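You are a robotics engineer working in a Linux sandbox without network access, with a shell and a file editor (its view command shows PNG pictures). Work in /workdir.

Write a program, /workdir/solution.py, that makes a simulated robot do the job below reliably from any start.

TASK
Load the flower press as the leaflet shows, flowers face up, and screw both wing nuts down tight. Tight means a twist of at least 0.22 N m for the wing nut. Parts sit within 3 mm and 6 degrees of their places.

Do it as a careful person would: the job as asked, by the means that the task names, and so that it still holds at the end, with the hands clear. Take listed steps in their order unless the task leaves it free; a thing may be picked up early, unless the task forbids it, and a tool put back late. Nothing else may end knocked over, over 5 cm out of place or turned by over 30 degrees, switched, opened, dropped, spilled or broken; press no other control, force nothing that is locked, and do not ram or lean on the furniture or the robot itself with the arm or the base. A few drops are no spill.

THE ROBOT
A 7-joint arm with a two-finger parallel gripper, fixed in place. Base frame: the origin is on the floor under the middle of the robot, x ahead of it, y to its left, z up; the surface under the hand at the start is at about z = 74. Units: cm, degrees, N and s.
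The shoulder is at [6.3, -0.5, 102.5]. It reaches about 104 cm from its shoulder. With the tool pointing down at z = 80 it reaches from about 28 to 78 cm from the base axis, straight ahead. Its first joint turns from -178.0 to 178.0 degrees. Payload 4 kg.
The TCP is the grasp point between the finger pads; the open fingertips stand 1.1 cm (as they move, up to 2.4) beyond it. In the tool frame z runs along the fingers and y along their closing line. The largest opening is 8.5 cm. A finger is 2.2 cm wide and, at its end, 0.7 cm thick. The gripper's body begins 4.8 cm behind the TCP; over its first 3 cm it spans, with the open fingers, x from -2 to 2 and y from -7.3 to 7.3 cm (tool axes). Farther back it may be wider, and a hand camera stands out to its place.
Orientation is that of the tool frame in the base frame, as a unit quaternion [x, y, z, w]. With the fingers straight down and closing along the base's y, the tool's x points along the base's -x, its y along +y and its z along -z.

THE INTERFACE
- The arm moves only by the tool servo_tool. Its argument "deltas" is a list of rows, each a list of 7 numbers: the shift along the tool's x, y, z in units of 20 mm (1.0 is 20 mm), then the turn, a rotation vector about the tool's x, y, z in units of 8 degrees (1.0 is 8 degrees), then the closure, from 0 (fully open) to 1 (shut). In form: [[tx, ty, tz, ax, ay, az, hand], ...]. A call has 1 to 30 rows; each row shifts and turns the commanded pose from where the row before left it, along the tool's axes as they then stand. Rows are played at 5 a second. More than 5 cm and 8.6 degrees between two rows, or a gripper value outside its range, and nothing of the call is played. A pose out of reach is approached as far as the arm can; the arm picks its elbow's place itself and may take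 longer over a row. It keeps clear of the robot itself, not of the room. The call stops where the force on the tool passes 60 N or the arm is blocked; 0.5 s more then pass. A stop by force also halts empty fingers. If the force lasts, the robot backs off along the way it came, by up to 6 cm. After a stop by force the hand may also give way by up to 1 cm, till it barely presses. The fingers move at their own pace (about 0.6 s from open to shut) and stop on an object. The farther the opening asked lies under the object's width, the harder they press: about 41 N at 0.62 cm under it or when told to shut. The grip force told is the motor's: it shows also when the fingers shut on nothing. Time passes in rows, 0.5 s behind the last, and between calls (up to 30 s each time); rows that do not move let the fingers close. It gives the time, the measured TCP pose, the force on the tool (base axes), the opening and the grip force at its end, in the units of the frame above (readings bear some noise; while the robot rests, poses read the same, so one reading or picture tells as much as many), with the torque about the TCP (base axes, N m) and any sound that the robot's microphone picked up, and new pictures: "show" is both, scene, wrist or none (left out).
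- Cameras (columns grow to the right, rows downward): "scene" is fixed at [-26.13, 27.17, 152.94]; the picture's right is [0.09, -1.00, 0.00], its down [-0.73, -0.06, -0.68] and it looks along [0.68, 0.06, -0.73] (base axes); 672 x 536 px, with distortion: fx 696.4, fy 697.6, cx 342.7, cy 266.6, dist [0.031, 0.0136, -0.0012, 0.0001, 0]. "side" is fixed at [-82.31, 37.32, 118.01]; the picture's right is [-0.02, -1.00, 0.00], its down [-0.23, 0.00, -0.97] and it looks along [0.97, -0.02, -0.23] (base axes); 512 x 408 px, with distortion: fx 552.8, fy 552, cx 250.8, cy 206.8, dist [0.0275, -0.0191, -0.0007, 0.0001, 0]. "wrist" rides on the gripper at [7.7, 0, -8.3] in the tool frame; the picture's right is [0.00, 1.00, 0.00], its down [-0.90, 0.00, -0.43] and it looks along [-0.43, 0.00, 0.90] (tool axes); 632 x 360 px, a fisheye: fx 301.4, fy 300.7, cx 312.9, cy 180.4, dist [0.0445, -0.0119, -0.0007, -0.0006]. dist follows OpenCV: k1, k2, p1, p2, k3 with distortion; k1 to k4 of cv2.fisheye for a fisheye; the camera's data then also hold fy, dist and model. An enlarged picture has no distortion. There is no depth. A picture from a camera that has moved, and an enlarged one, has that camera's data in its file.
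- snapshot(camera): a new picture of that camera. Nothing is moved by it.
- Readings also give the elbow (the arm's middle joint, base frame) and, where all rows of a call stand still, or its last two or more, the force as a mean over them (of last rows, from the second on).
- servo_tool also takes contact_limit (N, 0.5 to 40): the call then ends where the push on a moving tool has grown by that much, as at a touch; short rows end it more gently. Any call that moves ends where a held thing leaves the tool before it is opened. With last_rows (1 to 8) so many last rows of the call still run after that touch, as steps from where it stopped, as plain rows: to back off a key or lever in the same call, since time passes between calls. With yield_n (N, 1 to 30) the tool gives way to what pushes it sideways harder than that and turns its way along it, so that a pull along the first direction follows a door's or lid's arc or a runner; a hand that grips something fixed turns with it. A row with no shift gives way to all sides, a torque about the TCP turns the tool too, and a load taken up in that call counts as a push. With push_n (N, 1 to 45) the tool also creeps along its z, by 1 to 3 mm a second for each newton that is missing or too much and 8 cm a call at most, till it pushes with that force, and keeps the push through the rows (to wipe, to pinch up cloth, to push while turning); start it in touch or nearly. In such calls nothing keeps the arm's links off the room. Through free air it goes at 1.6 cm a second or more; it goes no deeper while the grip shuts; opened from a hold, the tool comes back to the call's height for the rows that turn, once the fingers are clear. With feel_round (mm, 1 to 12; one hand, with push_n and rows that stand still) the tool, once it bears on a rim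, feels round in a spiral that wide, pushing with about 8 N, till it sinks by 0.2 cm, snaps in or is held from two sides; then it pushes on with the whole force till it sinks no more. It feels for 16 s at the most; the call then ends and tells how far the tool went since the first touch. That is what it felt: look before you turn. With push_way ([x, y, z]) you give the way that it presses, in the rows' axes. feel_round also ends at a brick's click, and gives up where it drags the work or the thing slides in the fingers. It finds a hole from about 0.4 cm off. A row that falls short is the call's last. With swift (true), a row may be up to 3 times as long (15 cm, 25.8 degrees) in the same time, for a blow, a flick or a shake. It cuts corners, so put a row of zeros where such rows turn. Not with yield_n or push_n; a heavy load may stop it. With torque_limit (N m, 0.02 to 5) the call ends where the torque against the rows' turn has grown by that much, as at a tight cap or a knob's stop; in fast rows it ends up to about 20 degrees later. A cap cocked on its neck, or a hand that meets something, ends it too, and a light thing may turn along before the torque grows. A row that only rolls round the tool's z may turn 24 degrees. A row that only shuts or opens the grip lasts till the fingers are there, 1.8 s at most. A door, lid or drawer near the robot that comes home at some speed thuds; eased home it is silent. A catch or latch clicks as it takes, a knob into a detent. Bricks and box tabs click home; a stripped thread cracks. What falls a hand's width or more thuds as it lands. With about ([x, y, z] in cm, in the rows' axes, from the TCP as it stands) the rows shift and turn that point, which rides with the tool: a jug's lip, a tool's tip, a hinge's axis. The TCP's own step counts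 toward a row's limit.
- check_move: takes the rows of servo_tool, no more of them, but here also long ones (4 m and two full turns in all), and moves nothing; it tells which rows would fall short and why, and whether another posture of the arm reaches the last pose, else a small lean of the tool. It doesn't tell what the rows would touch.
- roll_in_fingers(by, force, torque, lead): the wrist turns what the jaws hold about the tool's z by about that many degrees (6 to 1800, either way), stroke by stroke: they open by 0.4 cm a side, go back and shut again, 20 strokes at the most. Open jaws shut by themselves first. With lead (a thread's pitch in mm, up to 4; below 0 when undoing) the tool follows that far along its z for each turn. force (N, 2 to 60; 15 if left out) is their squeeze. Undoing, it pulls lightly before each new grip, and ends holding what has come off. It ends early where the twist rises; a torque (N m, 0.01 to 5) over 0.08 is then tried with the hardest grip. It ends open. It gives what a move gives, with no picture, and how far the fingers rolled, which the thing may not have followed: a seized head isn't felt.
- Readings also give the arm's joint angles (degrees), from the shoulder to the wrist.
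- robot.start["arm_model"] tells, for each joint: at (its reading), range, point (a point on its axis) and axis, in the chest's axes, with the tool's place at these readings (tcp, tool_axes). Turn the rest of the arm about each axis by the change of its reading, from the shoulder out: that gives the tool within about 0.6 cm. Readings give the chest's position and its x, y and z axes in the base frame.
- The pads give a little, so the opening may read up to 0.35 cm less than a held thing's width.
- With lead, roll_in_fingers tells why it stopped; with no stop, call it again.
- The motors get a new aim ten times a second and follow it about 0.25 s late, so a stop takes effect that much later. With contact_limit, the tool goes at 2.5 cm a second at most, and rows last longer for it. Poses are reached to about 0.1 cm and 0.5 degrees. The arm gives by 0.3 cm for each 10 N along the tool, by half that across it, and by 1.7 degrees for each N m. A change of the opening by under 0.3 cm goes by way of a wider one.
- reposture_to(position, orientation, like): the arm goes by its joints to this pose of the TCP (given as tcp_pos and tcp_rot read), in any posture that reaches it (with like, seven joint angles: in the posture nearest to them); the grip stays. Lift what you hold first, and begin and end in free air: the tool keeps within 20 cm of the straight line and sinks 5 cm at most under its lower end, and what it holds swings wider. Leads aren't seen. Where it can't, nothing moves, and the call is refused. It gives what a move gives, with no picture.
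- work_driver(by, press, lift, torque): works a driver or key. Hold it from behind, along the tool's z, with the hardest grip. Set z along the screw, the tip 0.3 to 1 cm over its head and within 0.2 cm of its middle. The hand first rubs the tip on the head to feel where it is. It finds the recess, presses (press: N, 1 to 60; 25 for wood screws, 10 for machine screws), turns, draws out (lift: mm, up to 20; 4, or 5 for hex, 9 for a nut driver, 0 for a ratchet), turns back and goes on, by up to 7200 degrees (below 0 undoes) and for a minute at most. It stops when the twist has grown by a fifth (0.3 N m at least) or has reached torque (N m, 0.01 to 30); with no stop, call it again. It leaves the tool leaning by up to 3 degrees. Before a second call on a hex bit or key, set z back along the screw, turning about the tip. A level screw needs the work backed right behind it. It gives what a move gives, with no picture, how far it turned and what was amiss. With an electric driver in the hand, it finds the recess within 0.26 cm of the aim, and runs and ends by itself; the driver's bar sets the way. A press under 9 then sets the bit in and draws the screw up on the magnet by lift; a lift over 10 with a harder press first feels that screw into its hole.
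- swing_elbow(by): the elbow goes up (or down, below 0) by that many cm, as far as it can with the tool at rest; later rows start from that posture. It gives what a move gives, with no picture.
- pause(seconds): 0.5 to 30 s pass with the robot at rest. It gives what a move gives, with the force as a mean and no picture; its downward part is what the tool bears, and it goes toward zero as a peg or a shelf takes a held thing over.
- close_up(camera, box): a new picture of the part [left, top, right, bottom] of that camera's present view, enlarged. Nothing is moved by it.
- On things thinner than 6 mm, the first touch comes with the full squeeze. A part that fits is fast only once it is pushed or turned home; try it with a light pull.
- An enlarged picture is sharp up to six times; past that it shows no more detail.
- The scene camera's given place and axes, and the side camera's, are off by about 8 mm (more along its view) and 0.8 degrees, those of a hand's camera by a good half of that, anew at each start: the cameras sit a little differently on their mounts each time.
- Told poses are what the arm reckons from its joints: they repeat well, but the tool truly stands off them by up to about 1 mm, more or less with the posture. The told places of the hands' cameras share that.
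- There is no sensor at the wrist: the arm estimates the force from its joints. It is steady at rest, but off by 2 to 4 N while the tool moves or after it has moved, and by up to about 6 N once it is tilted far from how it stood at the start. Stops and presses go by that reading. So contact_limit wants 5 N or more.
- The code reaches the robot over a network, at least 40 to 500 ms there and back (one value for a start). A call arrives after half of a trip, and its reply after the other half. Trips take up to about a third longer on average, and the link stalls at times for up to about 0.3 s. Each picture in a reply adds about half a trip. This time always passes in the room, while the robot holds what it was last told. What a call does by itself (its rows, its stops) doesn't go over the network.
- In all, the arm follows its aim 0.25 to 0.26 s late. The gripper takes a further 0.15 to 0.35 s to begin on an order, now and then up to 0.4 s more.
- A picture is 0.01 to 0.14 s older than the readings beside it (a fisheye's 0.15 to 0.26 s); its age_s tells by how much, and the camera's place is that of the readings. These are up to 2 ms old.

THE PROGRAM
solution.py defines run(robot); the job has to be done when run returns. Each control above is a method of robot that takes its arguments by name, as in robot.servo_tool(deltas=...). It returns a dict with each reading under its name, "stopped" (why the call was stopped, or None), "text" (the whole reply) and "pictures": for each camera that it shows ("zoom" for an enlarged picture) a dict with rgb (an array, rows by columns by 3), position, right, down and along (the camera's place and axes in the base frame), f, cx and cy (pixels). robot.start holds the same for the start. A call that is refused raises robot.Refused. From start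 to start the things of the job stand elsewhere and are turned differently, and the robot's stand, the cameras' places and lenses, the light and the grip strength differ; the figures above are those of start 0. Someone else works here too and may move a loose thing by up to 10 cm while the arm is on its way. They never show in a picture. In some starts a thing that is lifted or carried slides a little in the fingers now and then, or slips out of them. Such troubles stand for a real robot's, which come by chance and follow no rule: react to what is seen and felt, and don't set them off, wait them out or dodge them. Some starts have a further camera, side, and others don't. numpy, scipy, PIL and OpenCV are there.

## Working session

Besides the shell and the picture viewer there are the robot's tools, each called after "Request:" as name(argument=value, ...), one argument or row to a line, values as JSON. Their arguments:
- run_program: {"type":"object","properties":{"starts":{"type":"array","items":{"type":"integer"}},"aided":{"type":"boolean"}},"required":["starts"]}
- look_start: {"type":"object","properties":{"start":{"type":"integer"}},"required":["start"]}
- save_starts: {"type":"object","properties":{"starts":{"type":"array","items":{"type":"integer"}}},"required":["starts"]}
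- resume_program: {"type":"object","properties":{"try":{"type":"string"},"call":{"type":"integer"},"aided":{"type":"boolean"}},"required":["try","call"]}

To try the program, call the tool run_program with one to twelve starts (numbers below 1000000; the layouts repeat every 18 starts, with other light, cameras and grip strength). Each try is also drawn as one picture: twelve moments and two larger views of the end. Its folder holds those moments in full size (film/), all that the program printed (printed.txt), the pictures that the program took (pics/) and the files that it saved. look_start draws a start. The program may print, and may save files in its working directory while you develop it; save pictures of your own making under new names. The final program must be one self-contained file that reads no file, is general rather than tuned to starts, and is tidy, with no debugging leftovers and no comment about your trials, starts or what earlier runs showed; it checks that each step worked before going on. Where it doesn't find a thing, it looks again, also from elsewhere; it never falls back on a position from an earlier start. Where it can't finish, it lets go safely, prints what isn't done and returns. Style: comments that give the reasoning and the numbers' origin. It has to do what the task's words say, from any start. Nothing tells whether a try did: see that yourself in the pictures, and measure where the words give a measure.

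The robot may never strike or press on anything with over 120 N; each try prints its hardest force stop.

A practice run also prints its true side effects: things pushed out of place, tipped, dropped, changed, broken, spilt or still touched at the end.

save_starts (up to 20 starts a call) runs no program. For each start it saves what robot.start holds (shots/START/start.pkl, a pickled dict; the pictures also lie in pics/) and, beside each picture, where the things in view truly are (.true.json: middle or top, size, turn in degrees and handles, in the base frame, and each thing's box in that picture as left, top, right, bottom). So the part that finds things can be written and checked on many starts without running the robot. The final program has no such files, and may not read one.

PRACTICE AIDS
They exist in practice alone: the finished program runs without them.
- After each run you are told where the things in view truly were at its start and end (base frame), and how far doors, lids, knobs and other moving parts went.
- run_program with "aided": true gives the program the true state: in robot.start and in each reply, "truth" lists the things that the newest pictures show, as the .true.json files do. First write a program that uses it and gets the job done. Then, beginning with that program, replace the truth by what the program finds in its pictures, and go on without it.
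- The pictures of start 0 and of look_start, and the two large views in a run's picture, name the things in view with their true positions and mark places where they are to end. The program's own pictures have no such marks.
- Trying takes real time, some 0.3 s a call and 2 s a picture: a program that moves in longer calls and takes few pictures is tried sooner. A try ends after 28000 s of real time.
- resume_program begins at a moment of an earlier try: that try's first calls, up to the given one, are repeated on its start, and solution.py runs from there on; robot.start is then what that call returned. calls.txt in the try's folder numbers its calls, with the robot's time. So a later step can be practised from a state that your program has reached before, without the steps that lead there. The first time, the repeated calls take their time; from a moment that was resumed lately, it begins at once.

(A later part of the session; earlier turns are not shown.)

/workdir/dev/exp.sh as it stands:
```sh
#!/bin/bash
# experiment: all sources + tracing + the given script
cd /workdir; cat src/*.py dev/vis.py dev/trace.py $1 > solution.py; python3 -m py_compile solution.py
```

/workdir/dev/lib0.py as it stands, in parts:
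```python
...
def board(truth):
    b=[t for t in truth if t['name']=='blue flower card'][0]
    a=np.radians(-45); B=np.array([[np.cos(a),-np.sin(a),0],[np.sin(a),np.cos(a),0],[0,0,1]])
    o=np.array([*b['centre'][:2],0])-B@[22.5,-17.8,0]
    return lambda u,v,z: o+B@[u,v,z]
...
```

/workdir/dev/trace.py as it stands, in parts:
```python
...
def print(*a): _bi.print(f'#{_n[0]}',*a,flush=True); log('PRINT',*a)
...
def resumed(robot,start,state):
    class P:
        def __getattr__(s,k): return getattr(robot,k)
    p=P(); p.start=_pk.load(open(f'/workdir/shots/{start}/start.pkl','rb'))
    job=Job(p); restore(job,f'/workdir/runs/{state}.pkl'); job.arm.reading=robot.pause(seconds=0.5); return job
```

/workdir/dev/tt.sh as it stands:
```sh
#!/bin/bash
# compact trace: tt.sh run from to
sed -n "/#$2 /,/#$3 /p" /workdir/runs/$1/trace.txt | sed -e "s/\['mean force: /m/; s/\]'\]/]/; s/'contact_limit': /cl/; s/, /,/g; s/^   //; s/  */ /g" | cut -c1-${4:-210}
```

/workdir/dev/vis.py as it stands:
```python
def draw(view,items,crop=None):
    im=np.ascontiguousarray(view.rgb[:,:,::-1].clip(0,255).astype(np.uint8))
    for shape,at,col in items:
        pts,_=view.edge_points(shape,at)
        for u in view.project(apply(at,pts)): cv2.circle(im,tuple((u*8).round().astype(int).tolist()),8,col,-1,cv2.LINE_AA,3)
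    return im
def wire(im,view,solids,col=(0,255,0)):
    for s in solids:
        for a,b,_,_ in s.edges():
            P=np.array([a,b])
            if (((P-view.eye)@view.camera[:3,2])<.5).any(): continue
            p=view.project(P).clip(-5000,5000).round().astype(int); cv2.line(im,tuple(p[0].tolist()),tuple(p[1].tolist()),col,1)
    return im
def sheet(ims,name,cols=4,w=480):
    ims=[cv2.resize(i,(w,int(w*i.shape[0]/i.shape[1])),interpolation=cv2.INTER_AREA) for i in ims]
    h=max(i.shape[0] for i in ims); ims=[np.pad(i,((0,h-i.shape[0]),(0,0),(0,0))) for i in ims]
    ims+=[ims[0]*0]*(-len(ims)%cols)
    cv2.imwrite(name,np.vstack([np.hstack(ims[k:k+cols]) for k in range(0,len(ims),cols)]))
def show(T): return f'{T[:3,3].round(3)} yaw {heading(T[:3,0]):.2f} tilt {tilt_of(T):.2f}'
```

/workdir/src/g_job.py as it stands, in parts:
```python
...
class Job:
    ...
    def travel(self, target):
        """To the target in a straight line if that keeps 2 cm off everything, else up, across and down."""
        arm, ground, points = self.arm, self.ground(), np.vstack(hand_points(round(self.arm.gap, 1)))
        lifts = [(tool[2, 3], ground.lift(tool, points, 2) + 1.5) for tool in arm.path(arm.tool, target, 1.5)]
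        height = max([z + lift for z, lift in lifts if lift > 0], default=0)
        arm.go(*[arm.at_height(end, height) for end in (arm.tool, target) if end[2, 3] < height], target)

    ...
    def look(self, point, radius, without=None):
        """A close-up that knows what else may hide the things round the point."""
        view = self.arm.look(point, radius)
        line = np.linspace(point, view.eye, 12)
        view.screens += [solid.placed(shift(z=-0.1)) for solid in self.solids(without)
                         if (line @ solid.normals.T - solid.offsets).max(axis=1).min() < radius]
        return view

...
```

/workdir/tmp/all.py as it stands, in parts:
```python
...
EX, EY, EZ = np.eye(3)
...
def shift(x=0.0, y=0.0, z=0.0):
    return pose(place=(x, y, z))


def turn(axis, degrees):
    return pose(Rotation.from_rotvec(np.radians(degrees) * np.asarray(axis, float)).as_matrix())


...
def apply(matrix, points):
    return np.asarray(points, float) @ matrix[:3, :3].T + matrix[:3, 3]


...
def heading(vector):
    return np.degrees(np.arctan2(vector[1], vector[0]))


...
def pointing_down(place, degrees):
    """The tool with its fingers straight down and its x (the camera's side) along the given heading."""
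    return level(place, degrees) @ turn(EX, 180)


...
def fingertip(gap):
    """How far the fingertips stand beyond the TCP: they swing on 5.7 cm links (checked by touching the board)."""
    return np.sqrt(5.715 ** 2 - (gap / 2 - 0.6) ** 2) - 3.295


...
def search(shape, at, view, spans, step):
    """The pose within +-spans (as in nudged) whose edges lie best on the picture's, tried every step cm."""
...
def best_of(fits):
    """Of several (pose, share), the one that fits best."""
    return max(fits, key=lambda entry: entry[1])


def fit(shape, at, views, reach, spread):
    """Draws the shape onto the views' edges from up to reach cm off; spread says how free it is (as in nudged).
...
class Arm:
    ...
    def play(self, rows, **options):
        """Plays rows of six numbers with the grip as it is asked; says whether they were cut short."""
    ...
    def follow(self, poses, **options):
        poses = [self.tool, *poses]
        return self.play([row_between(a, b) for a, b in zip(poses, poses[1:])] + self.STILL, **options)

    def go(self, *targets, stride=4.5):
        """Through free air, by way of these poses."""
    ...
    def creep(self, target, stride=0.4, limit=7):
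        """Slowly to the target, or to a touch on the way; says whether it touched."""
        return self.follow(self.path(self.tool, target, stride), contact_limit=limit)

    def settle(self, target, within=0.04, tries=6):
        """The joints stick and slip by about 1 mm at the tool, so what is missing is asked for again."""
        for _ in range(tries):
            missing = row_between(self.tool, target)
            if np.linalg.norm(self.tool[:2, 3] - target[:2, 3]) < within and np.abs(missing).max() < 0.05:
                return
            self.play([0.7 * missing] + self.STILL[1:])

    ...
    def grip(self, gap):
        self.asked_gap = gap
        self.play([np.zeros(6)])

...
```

```bash
cd /workdir; ls runs/022_start8/state_4* ; cat > tmp/x2.py <<'EOF'
def _run(robot):
    job=resumed(robot,8,'022_start8/state_418'); arm=job.arm
    part=[p for p in job.loose if p.name=='washer'][0]
    arm.grip(3.0)
    def trial(push,squeeze,spare=.6,lean=0,skew=0):
        arm.grip(1.91+spare)
        tool=pointing_down(part.at[:3,3],heading(job.board[:3,0])+0)@turn(EY,lean)@turn(EX,skew)
        tool=tool@shift(0,0,-fingertip(1.91)) if not lean else shift(z=0)@tool@shift(np.sign(lean)*1.0,0,-fingertip(1.91))
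        job.travel(tool@shift(z=-3))
        view=arm.look(part.middle,2.5)
        at,share=best_of(fit(part.shape,at,[view],.2,[1,1,.05,1,1,0]) for at in (part.at,search(part.shape,part.at,view,[1,1,0,0,0,0],.06)))
        tool=shift(*(at[:3,3]-part.at[:3,3])*(1,1,0))@tool; part.at=shift(*(at[:3,3]-part.at[:3,3])*(1,1,0))@part.at
        arm.creep(shift(z=.3)@tool); arm.settle(shift(z=.25)@tool)
        arm.play([np.zeros(6)]*5,push_n=push); z0=arm.tool[2,3]; f0=arm.reading['contact_force'][2]
        arm.grip(1.91-squeeze); r=arm.reading; s=f"push {push} sq {squeeze} spare {spare} lean {lean} skew {skew} share {share:.2f}: z {z0-tool[2,3]:.2f} F {f0} -> z {arm.tool[2,3]-tool[2,3]:.2f} F {r['contact_force'][2]} gap {r['finger_gap']} grip {r['grip_force']}"
        arm.follow([shift(z=z)@arm.tool for z in np.arange(.2,1.5,.2)]); r=arm.reading
        print(s,f"| up: gap {r['finger_gap']} grip {r['grip_force']}")
        if arm.gripping:
            arm.look(apply(arm.tool,(0,0,2.2)),2.5); arm.creep(shift(z=.1)@tool)
        arm.grip(3.0); arm.go(shift(z=2)@arm.tool)
    for a in ((4,.12),(10,.12),(10,.2),(20,.12),(20,.25),(35,.2),(35,.45),(10,.15,.6,0,4),(10,.15,.6,20)):
        try: trial(*a)
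        except Setback as e: print(a,e)
EOF
dev/exp.sh tmp/x2.py
```

```text
runs/022_start8/state_418.pkl
runs/022_start8/state_486.pkl
```

Request:
resume_program(
  try="022_start8",
  call=418,
)

```text
start 8: the program ran to its end; ended at 948 s after 109 calls; force stops 0; side effects: none; picture: runs/023_start8/film.png
truly, at the start (base frame, cm): felt pad middle [17.8, 39.0, 76.2], turned -45.0 degrees; yellow flower card middle [55.3, 12.9, 76.1], turned -45.0 degrees; felt pad middle [23.5, 44.7, 76.2], turned -45.0 degrees; blue flower card middle [49.6, 7.2, 76.1], turned -45.0 degrees; felt pad middle [29.1, 50.3, 76.2], turned -45.0 degrees; pink flower card middle [61.0, 18.5, 76.1], turned -45.0 degrees; felt pad middle [34.8, 56.0, 76.2], turned -45.0 degrees; press lid middle [66.6, 24.2, 76.5], turned -45.0 degrees; rubber buffer middle [36.0, 25.7, 75.6], turned 16.0 degrees; washer middle [37.6, 31.0, 76.2], turned 135.0 degrees; rubber buffer middle [48.4, 45.0, 75.6], turned 128.0 degrees; washer middle [41.6, 27.0, 76.2], turned 135.0 degrees; wing nut middle [49.3, 22.6, 76.1], turned 77.0 degrees; wing nut middle [54.0, 26.5, 76.1], turned 11.0 degrees; press base middle [46.3, 35.7, 78.5], turned -45.0 degrees; press board middle [49.9, 39.2, 75.1], turned -45.0 degrees
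truly, at the end (base frame, cm): felt pad middle [46.5, 35.7, 78.8], turned -45.0 degrees; yellow flower card middle [46.3, 35.7, 77.1], turned -45.0 degrees; felt pad middle [46.4, 35.8, 78.1], turned -45.0 degrees; blue flower card middle [46.4, 35.7, 77.8], turned -45.0 degrees; felt pad middle [46.4, 35.8, 76.8], turned -45.0 degrees; pink flower card middle [46.5, 35.7, 78.5], turned -45.0 degrees; felt pad middle [46.4, 35.8, 77.5], turned -45.0 degrees; press lid middle [46.5, 35.7, 79.5], turned -45.0 degrees; rubber buffer middle [42.3, 39.9, 80.4], turned 67.0 degrees; washer middle [43.6, 37.6, 80.1], turned -68.0 degrees; rubber buffer middle [50.6, 31.6, 80.4], turned 141.0 degrees; washer middle [41.0, 26.8, 76.0], turned 123.0 degrees; wing nut middle [43.0, 20.0, 76.1], turned 88.0 degrees; wing nut middle [54.0, 26.5, 76.1], turned 11.0 degrees; press base middle [46.4, 35.7, 78.5], turned -45.0 degrees; press board middle [49.9, 39.2, 75.1], turned -45.0 degrees
#15 push 4 sq 0.12 spare 0.6 lean 0 skew 0 share 0.98: z 0.01 F 3.6 -> z 0.22 F 5.5 gap 1.56 grip 0.6 | up: gap 1.77 grip 0.0
#24 push 10 sq 0.12 spare 0.6 lean 0 skew 0 share 0.98: z 0.03 F 9.2 -> z 0.07 F 8.9 gap 1.64 grip 1.0 | up: gap 1.79 grip 0.1
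#39 push 10 sq 0.2 spare 0.6 lean 0 skew 0 share 1.00: z 0.00 F 10.2 -> z 0.03 F 9.1 gap 2.16 grip 1.8 | up: gap 1.77 grip 8.6
#51 push 20 sq 0.12 spare 0.6 lean 0 skew 0 share 1.00: z -0.21 F 16.7 -> z -0.01 F 20.7 gap 1.85 grip 5.0 | up: gap 1.77 grip 1.0
#63 push 20 sq 0.25 spare 0.6 lean 0 skew 0 share 1.00: z -0.04 F 20.8 -> z -0.01 F 21.0 gap 2.08 grip 3.6 | up: gap 1.72 grip 1.4
#75 push 35 sq 0.2 spare 0.6 lean 0 skew 0 share 1.00: z -0.10 F 30.8 -> z -0.03 F 31.0 gap 1.79 grip 6.2 | up: gap 1.77 grip 3.5
#86 push 35 sq 0.45 spare 0.6 lean 0 skew 0 share 1.00: z -0.09 F 30.4 -> z -0.01 F 31.9 gap 1.77 grip 11.2 | up: gap 1.77 grip 11.2
#98 push 10 sq 0.15 spare 0.6 lean 0 skew 4 share 1.00: z 0.09 F 9.8 -> z 0.12 F 11.4 gap 1.87 grip 1.5 | up: gap 1.79 grip 0.2
#107 push 10 sq 0.15 spare 0.6 lean 20 skew 0 share 1.00: z 0.02 F 9.2 -> z 0.06 F 8.9 gap 1.77 grip 0.0 | up: gap 1.77 grip 0.8
#109 end cpu 3
```

```bash
cd /workdir; grep -E 'look r' runs/023_start8/trace.txt | tr -d '\n'; echo; dev/tt.sh 023_start8 79 88 150
```

```text
   #5 look r=2.5   #20 look r=2.5   #29 look r=2.5   #40 look r=2.5   #46 look r=2.5   #56 look r=2.5   #64 look r=2.5   #70 look r=2.5   #76 look r=2.5   #82 look r=2.5   #87 look r=2.5   #93 look r=2.5   #103 look r=2.5
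#79 t897.5 follow n=4 p[43.23,37.68,83.78] F[-0.1,-0.6,-0.5] T[0.03,0.04,-0.04] gap 3.04 0.0 j[-7,84,6,54,-95] m[-0.1,-0.3,-0.35]
#80 t899.1 grip n=1 p[43.24,37.66,83.79] F[-0.6,-0.4,-0.4] T[-0.01,-0.02,-0.09] gap 2.52 0.0 j[-7,84,5,54,-94] m[-0.27,-0.32,-0.37]
#81 t901.1 follow n=6 p[43.4,37.94,85.32] F[0.3,1.0,0.4] T[-0.12,-0.04,0.01] gap 2.52 0.1 j[-6,84,6,55,-95] m[0.4,1.42,0.46]
#82 look r=2.5
FIT 13 trial washer share 1.00 at [-3.651 -0.594 4.847] yaw 45.01 tilt 0.10 moved [-0.093 -0.002 -0.001] [ 0.1 0. -0. ]
FIT 14 trial washer share 1.00 at [-3.651 -0.594 4.847] yaw 45.01 tilt 0.10 moved [ 0.027 -0.002 -0.002] [ 0.1 0. -0. ]
#83 t904.2 follow n=11 {cl7} p[43.3,37.93,82.73] F[0.7,-0.5,-0.2] T[0.08,-0.03,-0.03] gap 2.52 0.0 j[-6,86,5,51,-94] m[0.8,-0.18,0.26]
#84 t906.3 trial n=5 {'push_n': 35} p[43.58,38.28,82.31] F[-2.8,-1.6,30.4] T[-0.42,0.09,-0.13] gap 2.68 4.9 j[-6,86,5,50,-94] m[-3.63,-4.73,24.58]
#85 t908.7 grip n=1 p[43.55,38.19,82.39] F[-3.7,-4.1,31.9] T[-0.17,-0.03,-0.03] gap 1.77 11.2 j[-6,86,5,50,-95] m[-3.75,-3.29,31.43]
#86 t911.4 follow n=10 p[43.5,38.14,82.43] F[1.1,1.3,11.1] T[-0.05,-0.04,0.06] gap 1.77 11.2 j[-6,86,5,50,-94] m[1.36,1.5,10.94]
PRINT push 35 sq 0.45 spare 0.6 lean 0 skew 0 share 1.00: z -0.09 F 30.4 -> z -0.01 F 31.9 gap 1.77 grip 11.2 | up: gap 1.77 grip 11.2
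#87 look r=2.5
#88 t913.0 follow n=4 {cl7} p[43.33,37.91,82.46] F[2.9,2.4,10.1] T[-0.01,0.02,0.07] gap 1.77 12.0 j[-6,86,5,51,-94] m[2.97,2.58,9.51]
```

```bash
cd /workdir; ls; ls src dev; wc -l src/*.py; cat dev/exp.sh
```

```text
__pycache__
dev
pics
runs
shots
solution.py
src
start0
tmp
dev:
ba0.py
cont.py
e1.py
e2.py
e3.py
e4.py
e5.py
ed.py
exp.sh
g.sh
geo1.py
geo2.py
geo3.py
inject.py
lib0.py
load.py
mont.py
nuts.py
off.py
rec.sh
t1.py
t2.py
t3.py
t4.py
t5.py
t6.py
trace.py
tt.sh
vis.py
vm.py

src:
a_geometry.py
b_models.py
c_vision.py
d_finding.py
e_arm.py
f_planning.py
g_job.py
h_nuts.py
  182 src/a_geometry.py
   94 src/b_models.py
  147 src/c_vision.py
  329 src/d_finding.py
  178 src/e_arm.py
  175 src/f_planning.py
  514 src/g_job.py
  182 src/h_nuts.py
 1801 total
#!/bin/bash
# experiment: all sources + tracing + the given script
cd /workdir; cat src/*.py dev/vis.py dev/trace.py $1 > solution.py; python3 -m py_compile solution.py
```

```bash
cd /workdir; cat src/a_geometry.py src/b_models.py
```

```text
import contextlib
import functools
import itertools

import cv2
import numpy as np
from scipy.ndimage import maximum_filter1d
from scipy.optimize import least_squares, linear_sum_assignment
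from scipy.spatial.transform import Rotation

EX, EY, EZ = np.eye(3)


# ---------------------------------------------------------------- poses (4 x 4 matrices, cm and degrees)

def pose(rotation=np.eye(3), place=(0, 0, 0)):
    matrix = np.eye(4)
    matrix[:3, :3], matrix[:3, 3] = rotation, place
    return matrix


def shift(x=0.0, y=0.0, z=0.0):
    return pose(place=(x, y, z))


def turn(axis, degrees):
    return pose(Rotation.from_rotvec(np.radians(degrees) * np.asarray(axis, float)).as_matrix())


def inverse(matrix):
    return np.linalg.inv(matrix)


def apply(matrix, points):
    return np.asarray(points, float) @ matrix[:3, :3].T + matrix[:3, 3]


def unit(vectors):
    return vectors / np.maximum(np.linalg.norm(vectors, axis=-1, keepdims=True), 1e-9)


def wrap(degrees, period=360):
    return (degrees + period / 2) % period - period / 2


def heading(vector):
    return np.degrees(np.arctan2(vector[1], vector[0]))


def angle_between(a, b):
    return np.degrees(np.arccos(np.clip(unit(a) @ unit(b), -1, 1)))


def tilt_of(matrix):
    return angle_between(matrix[:3, 2], EZ)


def distance(a, b):
    return np.linalg.norm(a[:3, 3] - b[:3, 3])


def level(place, degrees=0.0):
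    """An upright frame at the place, its x along the given heading."""
    return shift(*place) @ turn(EZ, degrees)


def levelled(at):
    """A fitted pose, set level if it is so within the fit's noise."""
    return at if tilt_of(at) > 2 else level(at[:3, 3], heading(at[:3, 0]))


def pointing_down(place, degrees):
    """The tool with its fingers straight down and its x (the camera's side) along the given heading."""
    return level(place, degrees) @ turn(EX, 180)


def least_turn(a, b):
    """The smallest turn that takes the direction a to the direction b."""
    return turn(unit(np.cross(a, b)), angle_between(a, b))


# ---------------------------------------------------------------- shapes made of convex prisms

def circle(radius, centre=(0, 0), corners=36):
    angles = np.arange(corners) * 2 * np.pi / corners
    return np.column_stack([np.cos(angles), np.sin(angles)]) * radius + centre


def rectangle(x0, x1, y0, y1):
    return np.array([[x0, y0], [x1, y0], [x1, y1], [x0, y1]], float)


def raised(outline, z):
    return np.column_stack([outline, np.full(len(outline), z)])


class Prism:
    """A convex outline (anticlockwise) drawn out from z = low to z = high, then set at a pose."""

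    def __init__(self, outline, low, high, at=np.eye(4)):
        outline = np.asarray(outline, float)
        self.plan, self.at = (outline, low, high), at
        side = np.roll(outline, -1, axis=0) - outline
        normals = np.vstack([raised(unit(side[:, ::-1] * [1, -1]), 0), -EZ, EZ])
        self.low, self.high = apply(at, raised(outline, low)), apply(at, raised(outline, high))
        self.corners = np.vstack([self.low, self.high])
        self.normals = normals @ at[:3, :3].T
        self.offsets = (self.corners @ self.normals.T).max(axis=0)

    def placed(self, at):
        return Prism(*self.plan, at @ self.at)

    def skin(self, spacing):
        """Points all over the surface, about so far apart."""
        def steps(a, b):
            return np.linspace(a, b, int(np.linalg.norm(b - a, axis=-1).max() / spacing) + 2)

        rings = [0 * self.low + self.low.mean(axis=0), self.low, self.high, 0 * self.high + self.high.mean(axis=0)]
        return np.vstack([steps(p, q)[1:] for a, b in zip(rings, rings[1:]) for ring in steps(a, b)[1:]
                          for p, q in zip(ring, np.roll(ring, 1, axis=0))])

    def edges(self):
        """Each edge as its two ends and the normals of the two faces that meet there."""
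        count = len(self.low)
        for i in range(count):
            j = (i + 1) % count
            yield self.low[i], self.low[j], self.normals[i], self.normals[-2]
            yield self.high[i], self.high[j], self.normals[i], self.normals[-1]
            yield self.low[j], self.high[j], self.normals[i], self.normals[j]

    def crossing(self, points, eye):
        """Where the lines from the points (0) to the eye (1) enter and leave; they miss if enter > leave."""
        rate = (eye - points) @ self.normals.T
        at = (self.offsets - points @ self.normals.T) / np.where(np.abs(rate) < 1e-9, 1e-9, rate)
        return np.where(rate < 0, at, -np.inf).max(axis=1), np.where(rate >= 0, at, np.inf).min(axis=1)

    def hides(self, points, eye):
        enter, leave = self.crossing(points, eye)
        return (enter < leave) & (leave > 1e-3) & (enter < 1)


def box(x0, x1, y0, y1, z0, z1, at=np.eye(4)):
    return Prism(rectangle(x0, x1, y0, y1), z0, z1, at)


class Shape:
    """What a part looks like: its solids, the rims on its flat faces, and points along all their edges.

    A rim is (centre x, z, radius, +1 or -1 for the way its face looks). use(point) picks the solids' edges
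    that show reliably.
    """

    def __init__(self, solids, rims, spacing, use=None):
        self.solids = solids
        samples = []
        for index, solid in enumerate(solids):
            for a, b, first, second in solid.edges():
                count = max(1, round(np.linalg.norm(b - a) / spacing))
                for point in a + np.outer((np.arange(count) + 0.5) / count, b - a):
                    if use is None or use(point):
                        samples.append([*point, *unit(b - a), *first, *second, index])
        for x, z, radius, way in rims:
            for c, s in circle(1, corners=24):
                samples.append([x + radius * c, radius * s, z, -s, c, 0, *way * EZ, *way * EZ, 0])
        samples = np.array(samples)
        self.points, self.tangents, self.first, self.second = np.split(samples[:, :12], 4, axis=1)
        self.owner = samples[:, 12]
        # The facets of a round wall meet at 10 degrees and make no line; a rim has the same face twice.
        meet = (self.first * self.second).sum(axis=1)
        self.sharp = (meet < 0.5) | (meet > 0.9999)
        self.corners = np.vstack([solid.corners for solid in solids])
        self.middle = (self.corners.min(axis=0) + self.corners.max(axis=0)) / 2
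        self.radius = np.linalg.norm(self.corners - self.middle, axis=1).max()

    def seen_from(self, eye):
        """The indices of the edge points that are in sight."""
        sight = eye - self.points
        first, second = (sight * self.first).sum(axis=1) > 0, (sight * self.second).sum(axis=1) > 0
        index = np.flatnonzero((first != second) | (first & second & self.sharp))
        for number, solid in enumerate(self.solids):
            index = index[(self.owner[index] == number) | ~solid.hides(self.points[index], eye)]
        return index


# ---------------------------------------------------------------- the kit, as measured in close-ups
# Each part's frame is in the middle of its underside, with z up through its hole or holes.

STUD_X = 5.9            # the studs, and the holes of all plates, are this far from the middle
STUD_TOP, BASE_THICK = 6.7, 1.4
HUB_RADIUS, HUB_HEIGHT, WING_SPAN = 0.663, 0.805, 3.44
RING_RADIUS = 0.955     # buffers and washers alike
WING = [(0.5, 0.12), (1.19, 0.42), (1.71, 1.12), (1.72, 1.59), (1.39, 1.83), (0.96, 1.68), (0.5, 0.7)]
THICKNESS = {"felt pad": 0.4, "yellow card": 0.27, "blue card": 0.27, "pink card": 0.27, "lid": 1.0,
             "buffer": 0.8, "washer": 0.2}


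def plate_shape(thickness):
    rims = [(x, z, 0.375, way) for x in (-STUD_X, STUD_X) for z, way in ((0, -1), (thickness, 1))]
    return Shape([box(-7.5, 7.5, -2.5, 2.5, 0, thickness)], rims, 0.4)


def ring_shape(thickness, use=None):
    return Shape([Prism(circle(RING_RADIUS), 0, thickness)], [(0, 0, 0.33, -1), (0, thickness, 0.33, 1)],
                 0.15, use=use)


SHAPES = {name: plate_shape(THICKNESS[name]) for name in ("felt pad", "yellow card", "blue card", "pink card", "lid")}
SHAPES["buffer"] = ring_shape(THICKNESS["buffer"])
SHAPES["washer"] = ring_shape(THICKNESS["washer"], use=lambda p: p[2] > 0.19)  # its wall mirrors the wood
SHAPES["wing nut"] = Shape(
    [Prism(circle(HUB_RADIUS), 0, HUB_HEIGHT)]
    + [Prism(WING, -0.135, 0.135, turn(EZ, a) @ turn(EX, 90)) for a in (0, 180)],
    [(0, 0, 0.33, -1), (0, HUB_HEIGHT, 0.33, 1)], 0.11)

PLATES, RINGS = ("felt pad", "yellow card", "blue card", "pink card", "lid"), ("buffer", "washer")
# Log red/green and log green/blue, both less the grey felt's, and the share of the face that has a pattern.
LOOKS = {"felt pad": (0, 0, 0), "yellow card": (0.07, 0.45, 0.1), "blue card": (-0.2, -0.12, 0.1),
         "pink card": (0.17, -0.03, 0.1), "lid": (0.08, 0.16, 0.05)}


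def stud_shape(places):
    """Studs in the press's frame: M6, chamfered to a 4 mm flat. Their upper 1 cm shows over a full stack."""
    return Shape([Prism(circle(0.301, (x, 0)), STUD_TOP - 1, STUD_TOP - 0.11) for x in places],
                 [(x, STUD_TOP, 0.2, 1) for x in places], 0.06, use=lambda p: p[2] > STUD_TOP - 0.99)


STUDS, STUD = stud_shape((-STUD_X, STUD_X)), stud_shape((0,))
PRESS = [box(-7.5, 7.5, -2.5, 2.5, 0, BASE_THICK)] + [Prism(circle(0.3, (x, 0), 8), 0, STUD_TOP) for x in (-STUD_X, STUD_X)]

# The board's frame is on its face under the middle of the press, x along the press, y away from the robot.
TABLE_TOP, BOARD_THICK, RISER_HEIGHT = 74.0, 1.2, 0.8
RISERS = [(x, y) for x in (-22.5, 22.5) for y in (-17.8, -9.8, -1.8, 6.2)]
LEAFLET = box(-21.4, 21.4, 0, 0.3, 0, 31, shift(y=12.4) @ turn(EX, -25))
BOARD = [box(-35, 35, -21.5, 31.5, -BOARD_THICK, 0), LEAFLET,
         box(-5.2, 5.2, -3.4, 3.4, 0, 0.7), box(-8.3, 8.3, -1.6, 1.6, 0, 0.7),              # the fences round the press
         *[box(x - 5.1, x + 5.1, y - 1.35, y + 1.35, 0, RISER_HEIGHT) for x, y in RISERS],
         *[Prism(circle(0.65, (x, -9.5), 8), 0, 1.05) for x in (-2.8, 2.8)],                # the washers' posts
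         *[Prism(circle(0.3, (side * x, y), 8), 0, 0.45) for x, y in ((4.6, -16.6), (8.6, -9.6)) for side in (-1, 1)]]


# ---------------------------------------------------------------- the hand, in the tool frame

OPEN = 8.5
# The hand camera as the robot tells it; the true mount is found at each start.
TOLD_MOUNT = shift(7.69, 0, -8.3) @ turn(EY, -25.45) @ turn(EZ, 90)
ACROSS = turn(EZ, 90) @ turn(EX, 90)  # for outlines that are drawn in the tool's y and z


def fingertip(gap):
    """How far the fingertips stand beyond the TCP: they swing on 5.7 cm links (checked by touching the board)."""
    return np.sqrt(5.715 ** 2 - (gap / 2 - 0.6) ** 2) - 3.295


def fingertip_shape(gap):
    """The pads' front end edges as the hand camera sees them: rounding makes them look 0.3 cm short."""
    end = fingertip(gap) - 0.31
    pads = [box(-1.1, 1.1, gap / 2, gap / 2 + 0.65, end - 3.4, end, turn(EZ, a)) for a in (0, 180)]
    return Shape(pads, [], 0.04, use=lambda p: p[0] > 1.09 and p[2] > end - 0.01 and 0.1 < abs(p[1]) - gap / 2 < 0.55)


def finger_solids(gap):
    """The two pads and the fingers' ends behind them."""
    tip, inner = fingertip(gap), gap / 2
    back = [(inner + 0.2, tip - 4.5), (inner + 2.3, tip - 4.5), (inner + 1.4, tip - 1.2), (inner + 0.75, tip - 0.9),
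            (inner + 0.2, tip - 0.9)]
    finger = [box(-1.1, 1.1, inner, inner + 0.72, tip - 3.75, tip), Prism(back, -0.8, 0.8, ACROSS)]
    return finger + [solid.placed(turn(EZ, 180)) for solid in finger]


def hand_solids(gap):
    """The rest, as the side camera shows it: links, palm, wrist, camera, plug, and the arm's own sensor."""
    tip, inner = fingertip(gap), gap / 2
    links = Prism([(0.8, -10.5), (7.3, -9), (7.3, -7), (inner + 2.6, tip - 3.8), (inner + 0.3, tip - 3.8), (0.8, -8)],
                  -1.95, 1.95, ACROSS)
    return [links, links.placed(turn(EZ, 180)), box(-2, 2, -3, 3, -10.5, -4.8), Prism(circle(4.2, corners=10), -35, -10.5),
            box(4, 10.4, -1.7, 1.7, -13, -8.9), box(-5.1, -2.7, -1.7, 1.7, -13.2, -9), box(3.5, 8.7, -4.7, 4.7, -17.7, -14.7)]
```

```bash
cd /workdir; cat src/c_vision.py
```

```text
# ---------------------------------------------------------------- pictures, and shapes fitted to their edges

def sample(image, pixels):
    """The image's values at pixel places that are given as rows by columns by 2."""
    pixels = pixels.astype(np.float32)
    return cv2.remap(image, pixels[..., 0], pixels[..., 1], cv2.INTER_LINEAR, borderMode=cv2.BORDER_REPLICATE)


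class View:
    """A picture without distortion, the pose of its camera, and the solids that may stand in front of things."""

    def __init__(self, picture, camera, tool=None, screens=()):
        self.rgb = picture["rgb"].astype(np.float32)
        self.f, self.centre = picture["f"], np.array([picture["cx"], picture["cy"]])
        self.camera, self.tool, self.screens = camera, tool, list(screens)
        self.size = np.array(self.rgb.shape[1::-1])
        self.contrasts = {}

    @property
    def eye(self):
        return self.camera[:3, 3]

    def project(self, points):
        local = (points - self.eye) @ self.camera[:3, :3]
        return local[..., :2] / np.maximum(local[..., 2:], 0.1) * self.f + self.centre

    def ray(self, pixel):
        return self.camera[:3, :3] @ np.append((np.asarray(pixel) - self.centre) / self.f, 1)

    def on_level(self, pixel, z):
        ray = self.ray(pixel)
        return self.eye + ray * (z - self.eye[2]) / ray[2]

    def pixels_per_cm(self, point):
        return self.f / max((point - self.eye) @ self.camera[:3, 2], 1)

    def shows(self, points):
        pixels = self.project(points)
        shown = ((pixels > 4) & (pixels < self.size - 5)).all(axis=-1)
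        for screen in self.screens:
            shown &= ~screen.hides(points, self.eye)
        return shown

    def contrast(self, blur):
        """Log brightness and two log colour ratios. Colour counts for more, as shadows hardly change it."""
        if blur not in self.contrasts:
            r, g, b = np.moveaxis(np.log(cv2.GaussianBlur(self.rgb, (0, 0), blur) + 25), 2, 0)
            self.contrasts[blur] = np.dstack([(r + g + b) / 3, 2.5 * (r - g), 2.5 * (g - b)])
        return self.contrasts[blur]

    def edge_points(self, shape, at):
        """The shape's edge points that this view shows, and the normals of those edges in the picture."""
        index = shape.seen_from(apply(inverse(at), self.eye))
        index = index[self.shows(apply(at, shape.points[index]))]
        points = shape.points[index]
        along = self.project(apply(at, points + 0.01 * shape.tangents[index])) - self.project(apply(at, points))
        return points, unit(along[:, ::-1] * [1, -1])


def nudged(shape, steps):
    """Poses for rows of (x, y, z in cm, turns about x, y, z in degrees), about the shape's middle."""
    steps = np.atleast_2d(steps)
    poses = np.tile(np.eye(4), (len(steps), 1, 1))
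    poses[:, :3, :3] = Rotation.from_rotvec(np.radians(steps[:, 3:])).as_matrix()
    poses[:, :3, 3] = shape.middle + steps[:, :3] - poses[:, :3, :3] @ shape.middle
    return poses


def moved(poses, points):
    return np.einsum("kij,nj->kni", poses[:, :3, :3], points) + poses[:, None, :3, 3]


def search(shape, at, view, spans, step):
    """The pose within +-spans (as in nudged) whose edges lie best on the picture's, tried every step cm."""
    points, normals = view.edge_points(shape, at)
    if len(points) < 12:
        return at
    strides = [step] * 3 + [np.degrees(step / shape.radius)] * 3
    axes = [np.arange(-int(span / stride), int(span / stride) + 1) * stride for span, stride in zip(spans, strides)]
    poses = at @ nudged(shape, np.array(list(itertools.product(*axes))))
    blur = round(max(1.0, 0.4 * step * view.pixels_per_cm(at[:3, 3])), 1)
    image, scores = view.contrast(blur), []
    for some in np.array_split(poses, len(poses) // 2000 + 1):
        pixels = view.project(moved(some, points))
        change = sample(image, pixels + 1.2 * blur * normals) - sample(image, pixels - 1.2 * blur * normals)
        scores.append(np.tanh(np.linalg.norm(change, axis=2) / 0.4).mean(axis=1))
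    return poses[np.argmax(np.concatenate(scores))]


def edge_offsets(view, pixels, normals, reach):
    """For each pixel, how far along its normal the likeliest edge within reach lies, and how plain that is."""
    steps = np.arange(-np.ceil(reach) - 3, np.ceil(reach) + 3.1, 0.5)
    lines = pixels[:, None] + steps[:, None] * normals[:, None]
    along = (normals[:, ::-1] * [1, -1])[:, None]

    def slope(image):
        profile = sum(sample(image, lines + aside * along) for aside in (-1.5, 0, 1.5)) / 3
        return np.linalg.norm(profile[:, 4:] - profile[:, :-4], axis=2)

    strength, plain, steps = slope(view.contrast(0.8)), slope(view.rgb), steps[2:-2]
    peaks = (strength >= np.roll(strength, 1, axis=1)) & (strength >= np.roll(strength, -1, axis=1))
    merit = peaks * np.sqrt(strength) * np.exp(-0.7 * (steps / reach) ** 2) * (np.abs(steps) <= reach)
    best = merit.argmax(axis=1)
    # The logarithm pulls an edge toward its dark side, so its exact place is taken from the plain values.
    weights = plain ** 3 * (np.abs(steps - steps[best][:, None]) <= 1.5) + 1e-9
    rows = np.arange(len(best))
    return (weights * steps).sum(axis=1) / weights.sum(axis=1), strength[rows, best] * (merit[rows, best] > 0)


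def best_of(fits):
    """Of several (pose, share), the one that fits best."""
    return max(fits, key=lambda entry: entry[1])


def fit(shape, at, views, reach, spread):
    """Draws the shape onto the views' edges from up to reach cm off; spread says how free it is (as in nudged).

    Returns the pose and the share of the shape's edges in sight that were met within about a pixel.
    """
    spread = np.asarray(spread, float)
    probes = nudged(shape, np.vstack([np.zeros(6), np.diag(spread) * 1e-3]))
    total, share = np.zeros(6), 0.0
    for stage in (1, 0.7, 0.5, 0.35, 0.25, 0.15, 0, 0):
        slopes, offsets, weights, limits = [], [], [], []
        for view in views:
            points, normals = view.edge_points(shape, at)
            if len(points):
                pixels = view.project(moved(at @ probes, points))
                limit = max(3.0, stage * reach * view.pixels_per_cm(at[:3, 3]))
                offset, strength = edge_offsets(view, pixels[0], normals, limit)
                slopes.append(((pixels[1:] - pixels[0]) * normals).sum(axis=2).T * 1e3)
                offsets.append(offset)
                weights.append(np.clip((strength - 0.03) / 0.12, 0, 1))  # grain alone gives about 0.03
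                limits.append(np.full(len(points), limit))
        if sum(map(len, offsets)) < 12:
            return at, 0.0
        slopes, offsets, weights, limits = map(np.concatenate, (slopes, offsets, weights, limits))
        step = np.zeros(6)
        for _ in range(5):
            weighted = slopes.T * weights / (1 + ((offsets - slopes @ step) / (0.3 * limits)) ** 2) ** 2
            step = np.linalg.solve(weighted @ slopes + 4 * np.eye(6), weighted @ offsets - 4 * total)
        total += step
        at = at @ nudged(shape, step * spread)[0]
        share = np.mean((np.abs(offsets - slopes @ step) < 1.5) & (weights > 0.25))
    return at, share
```

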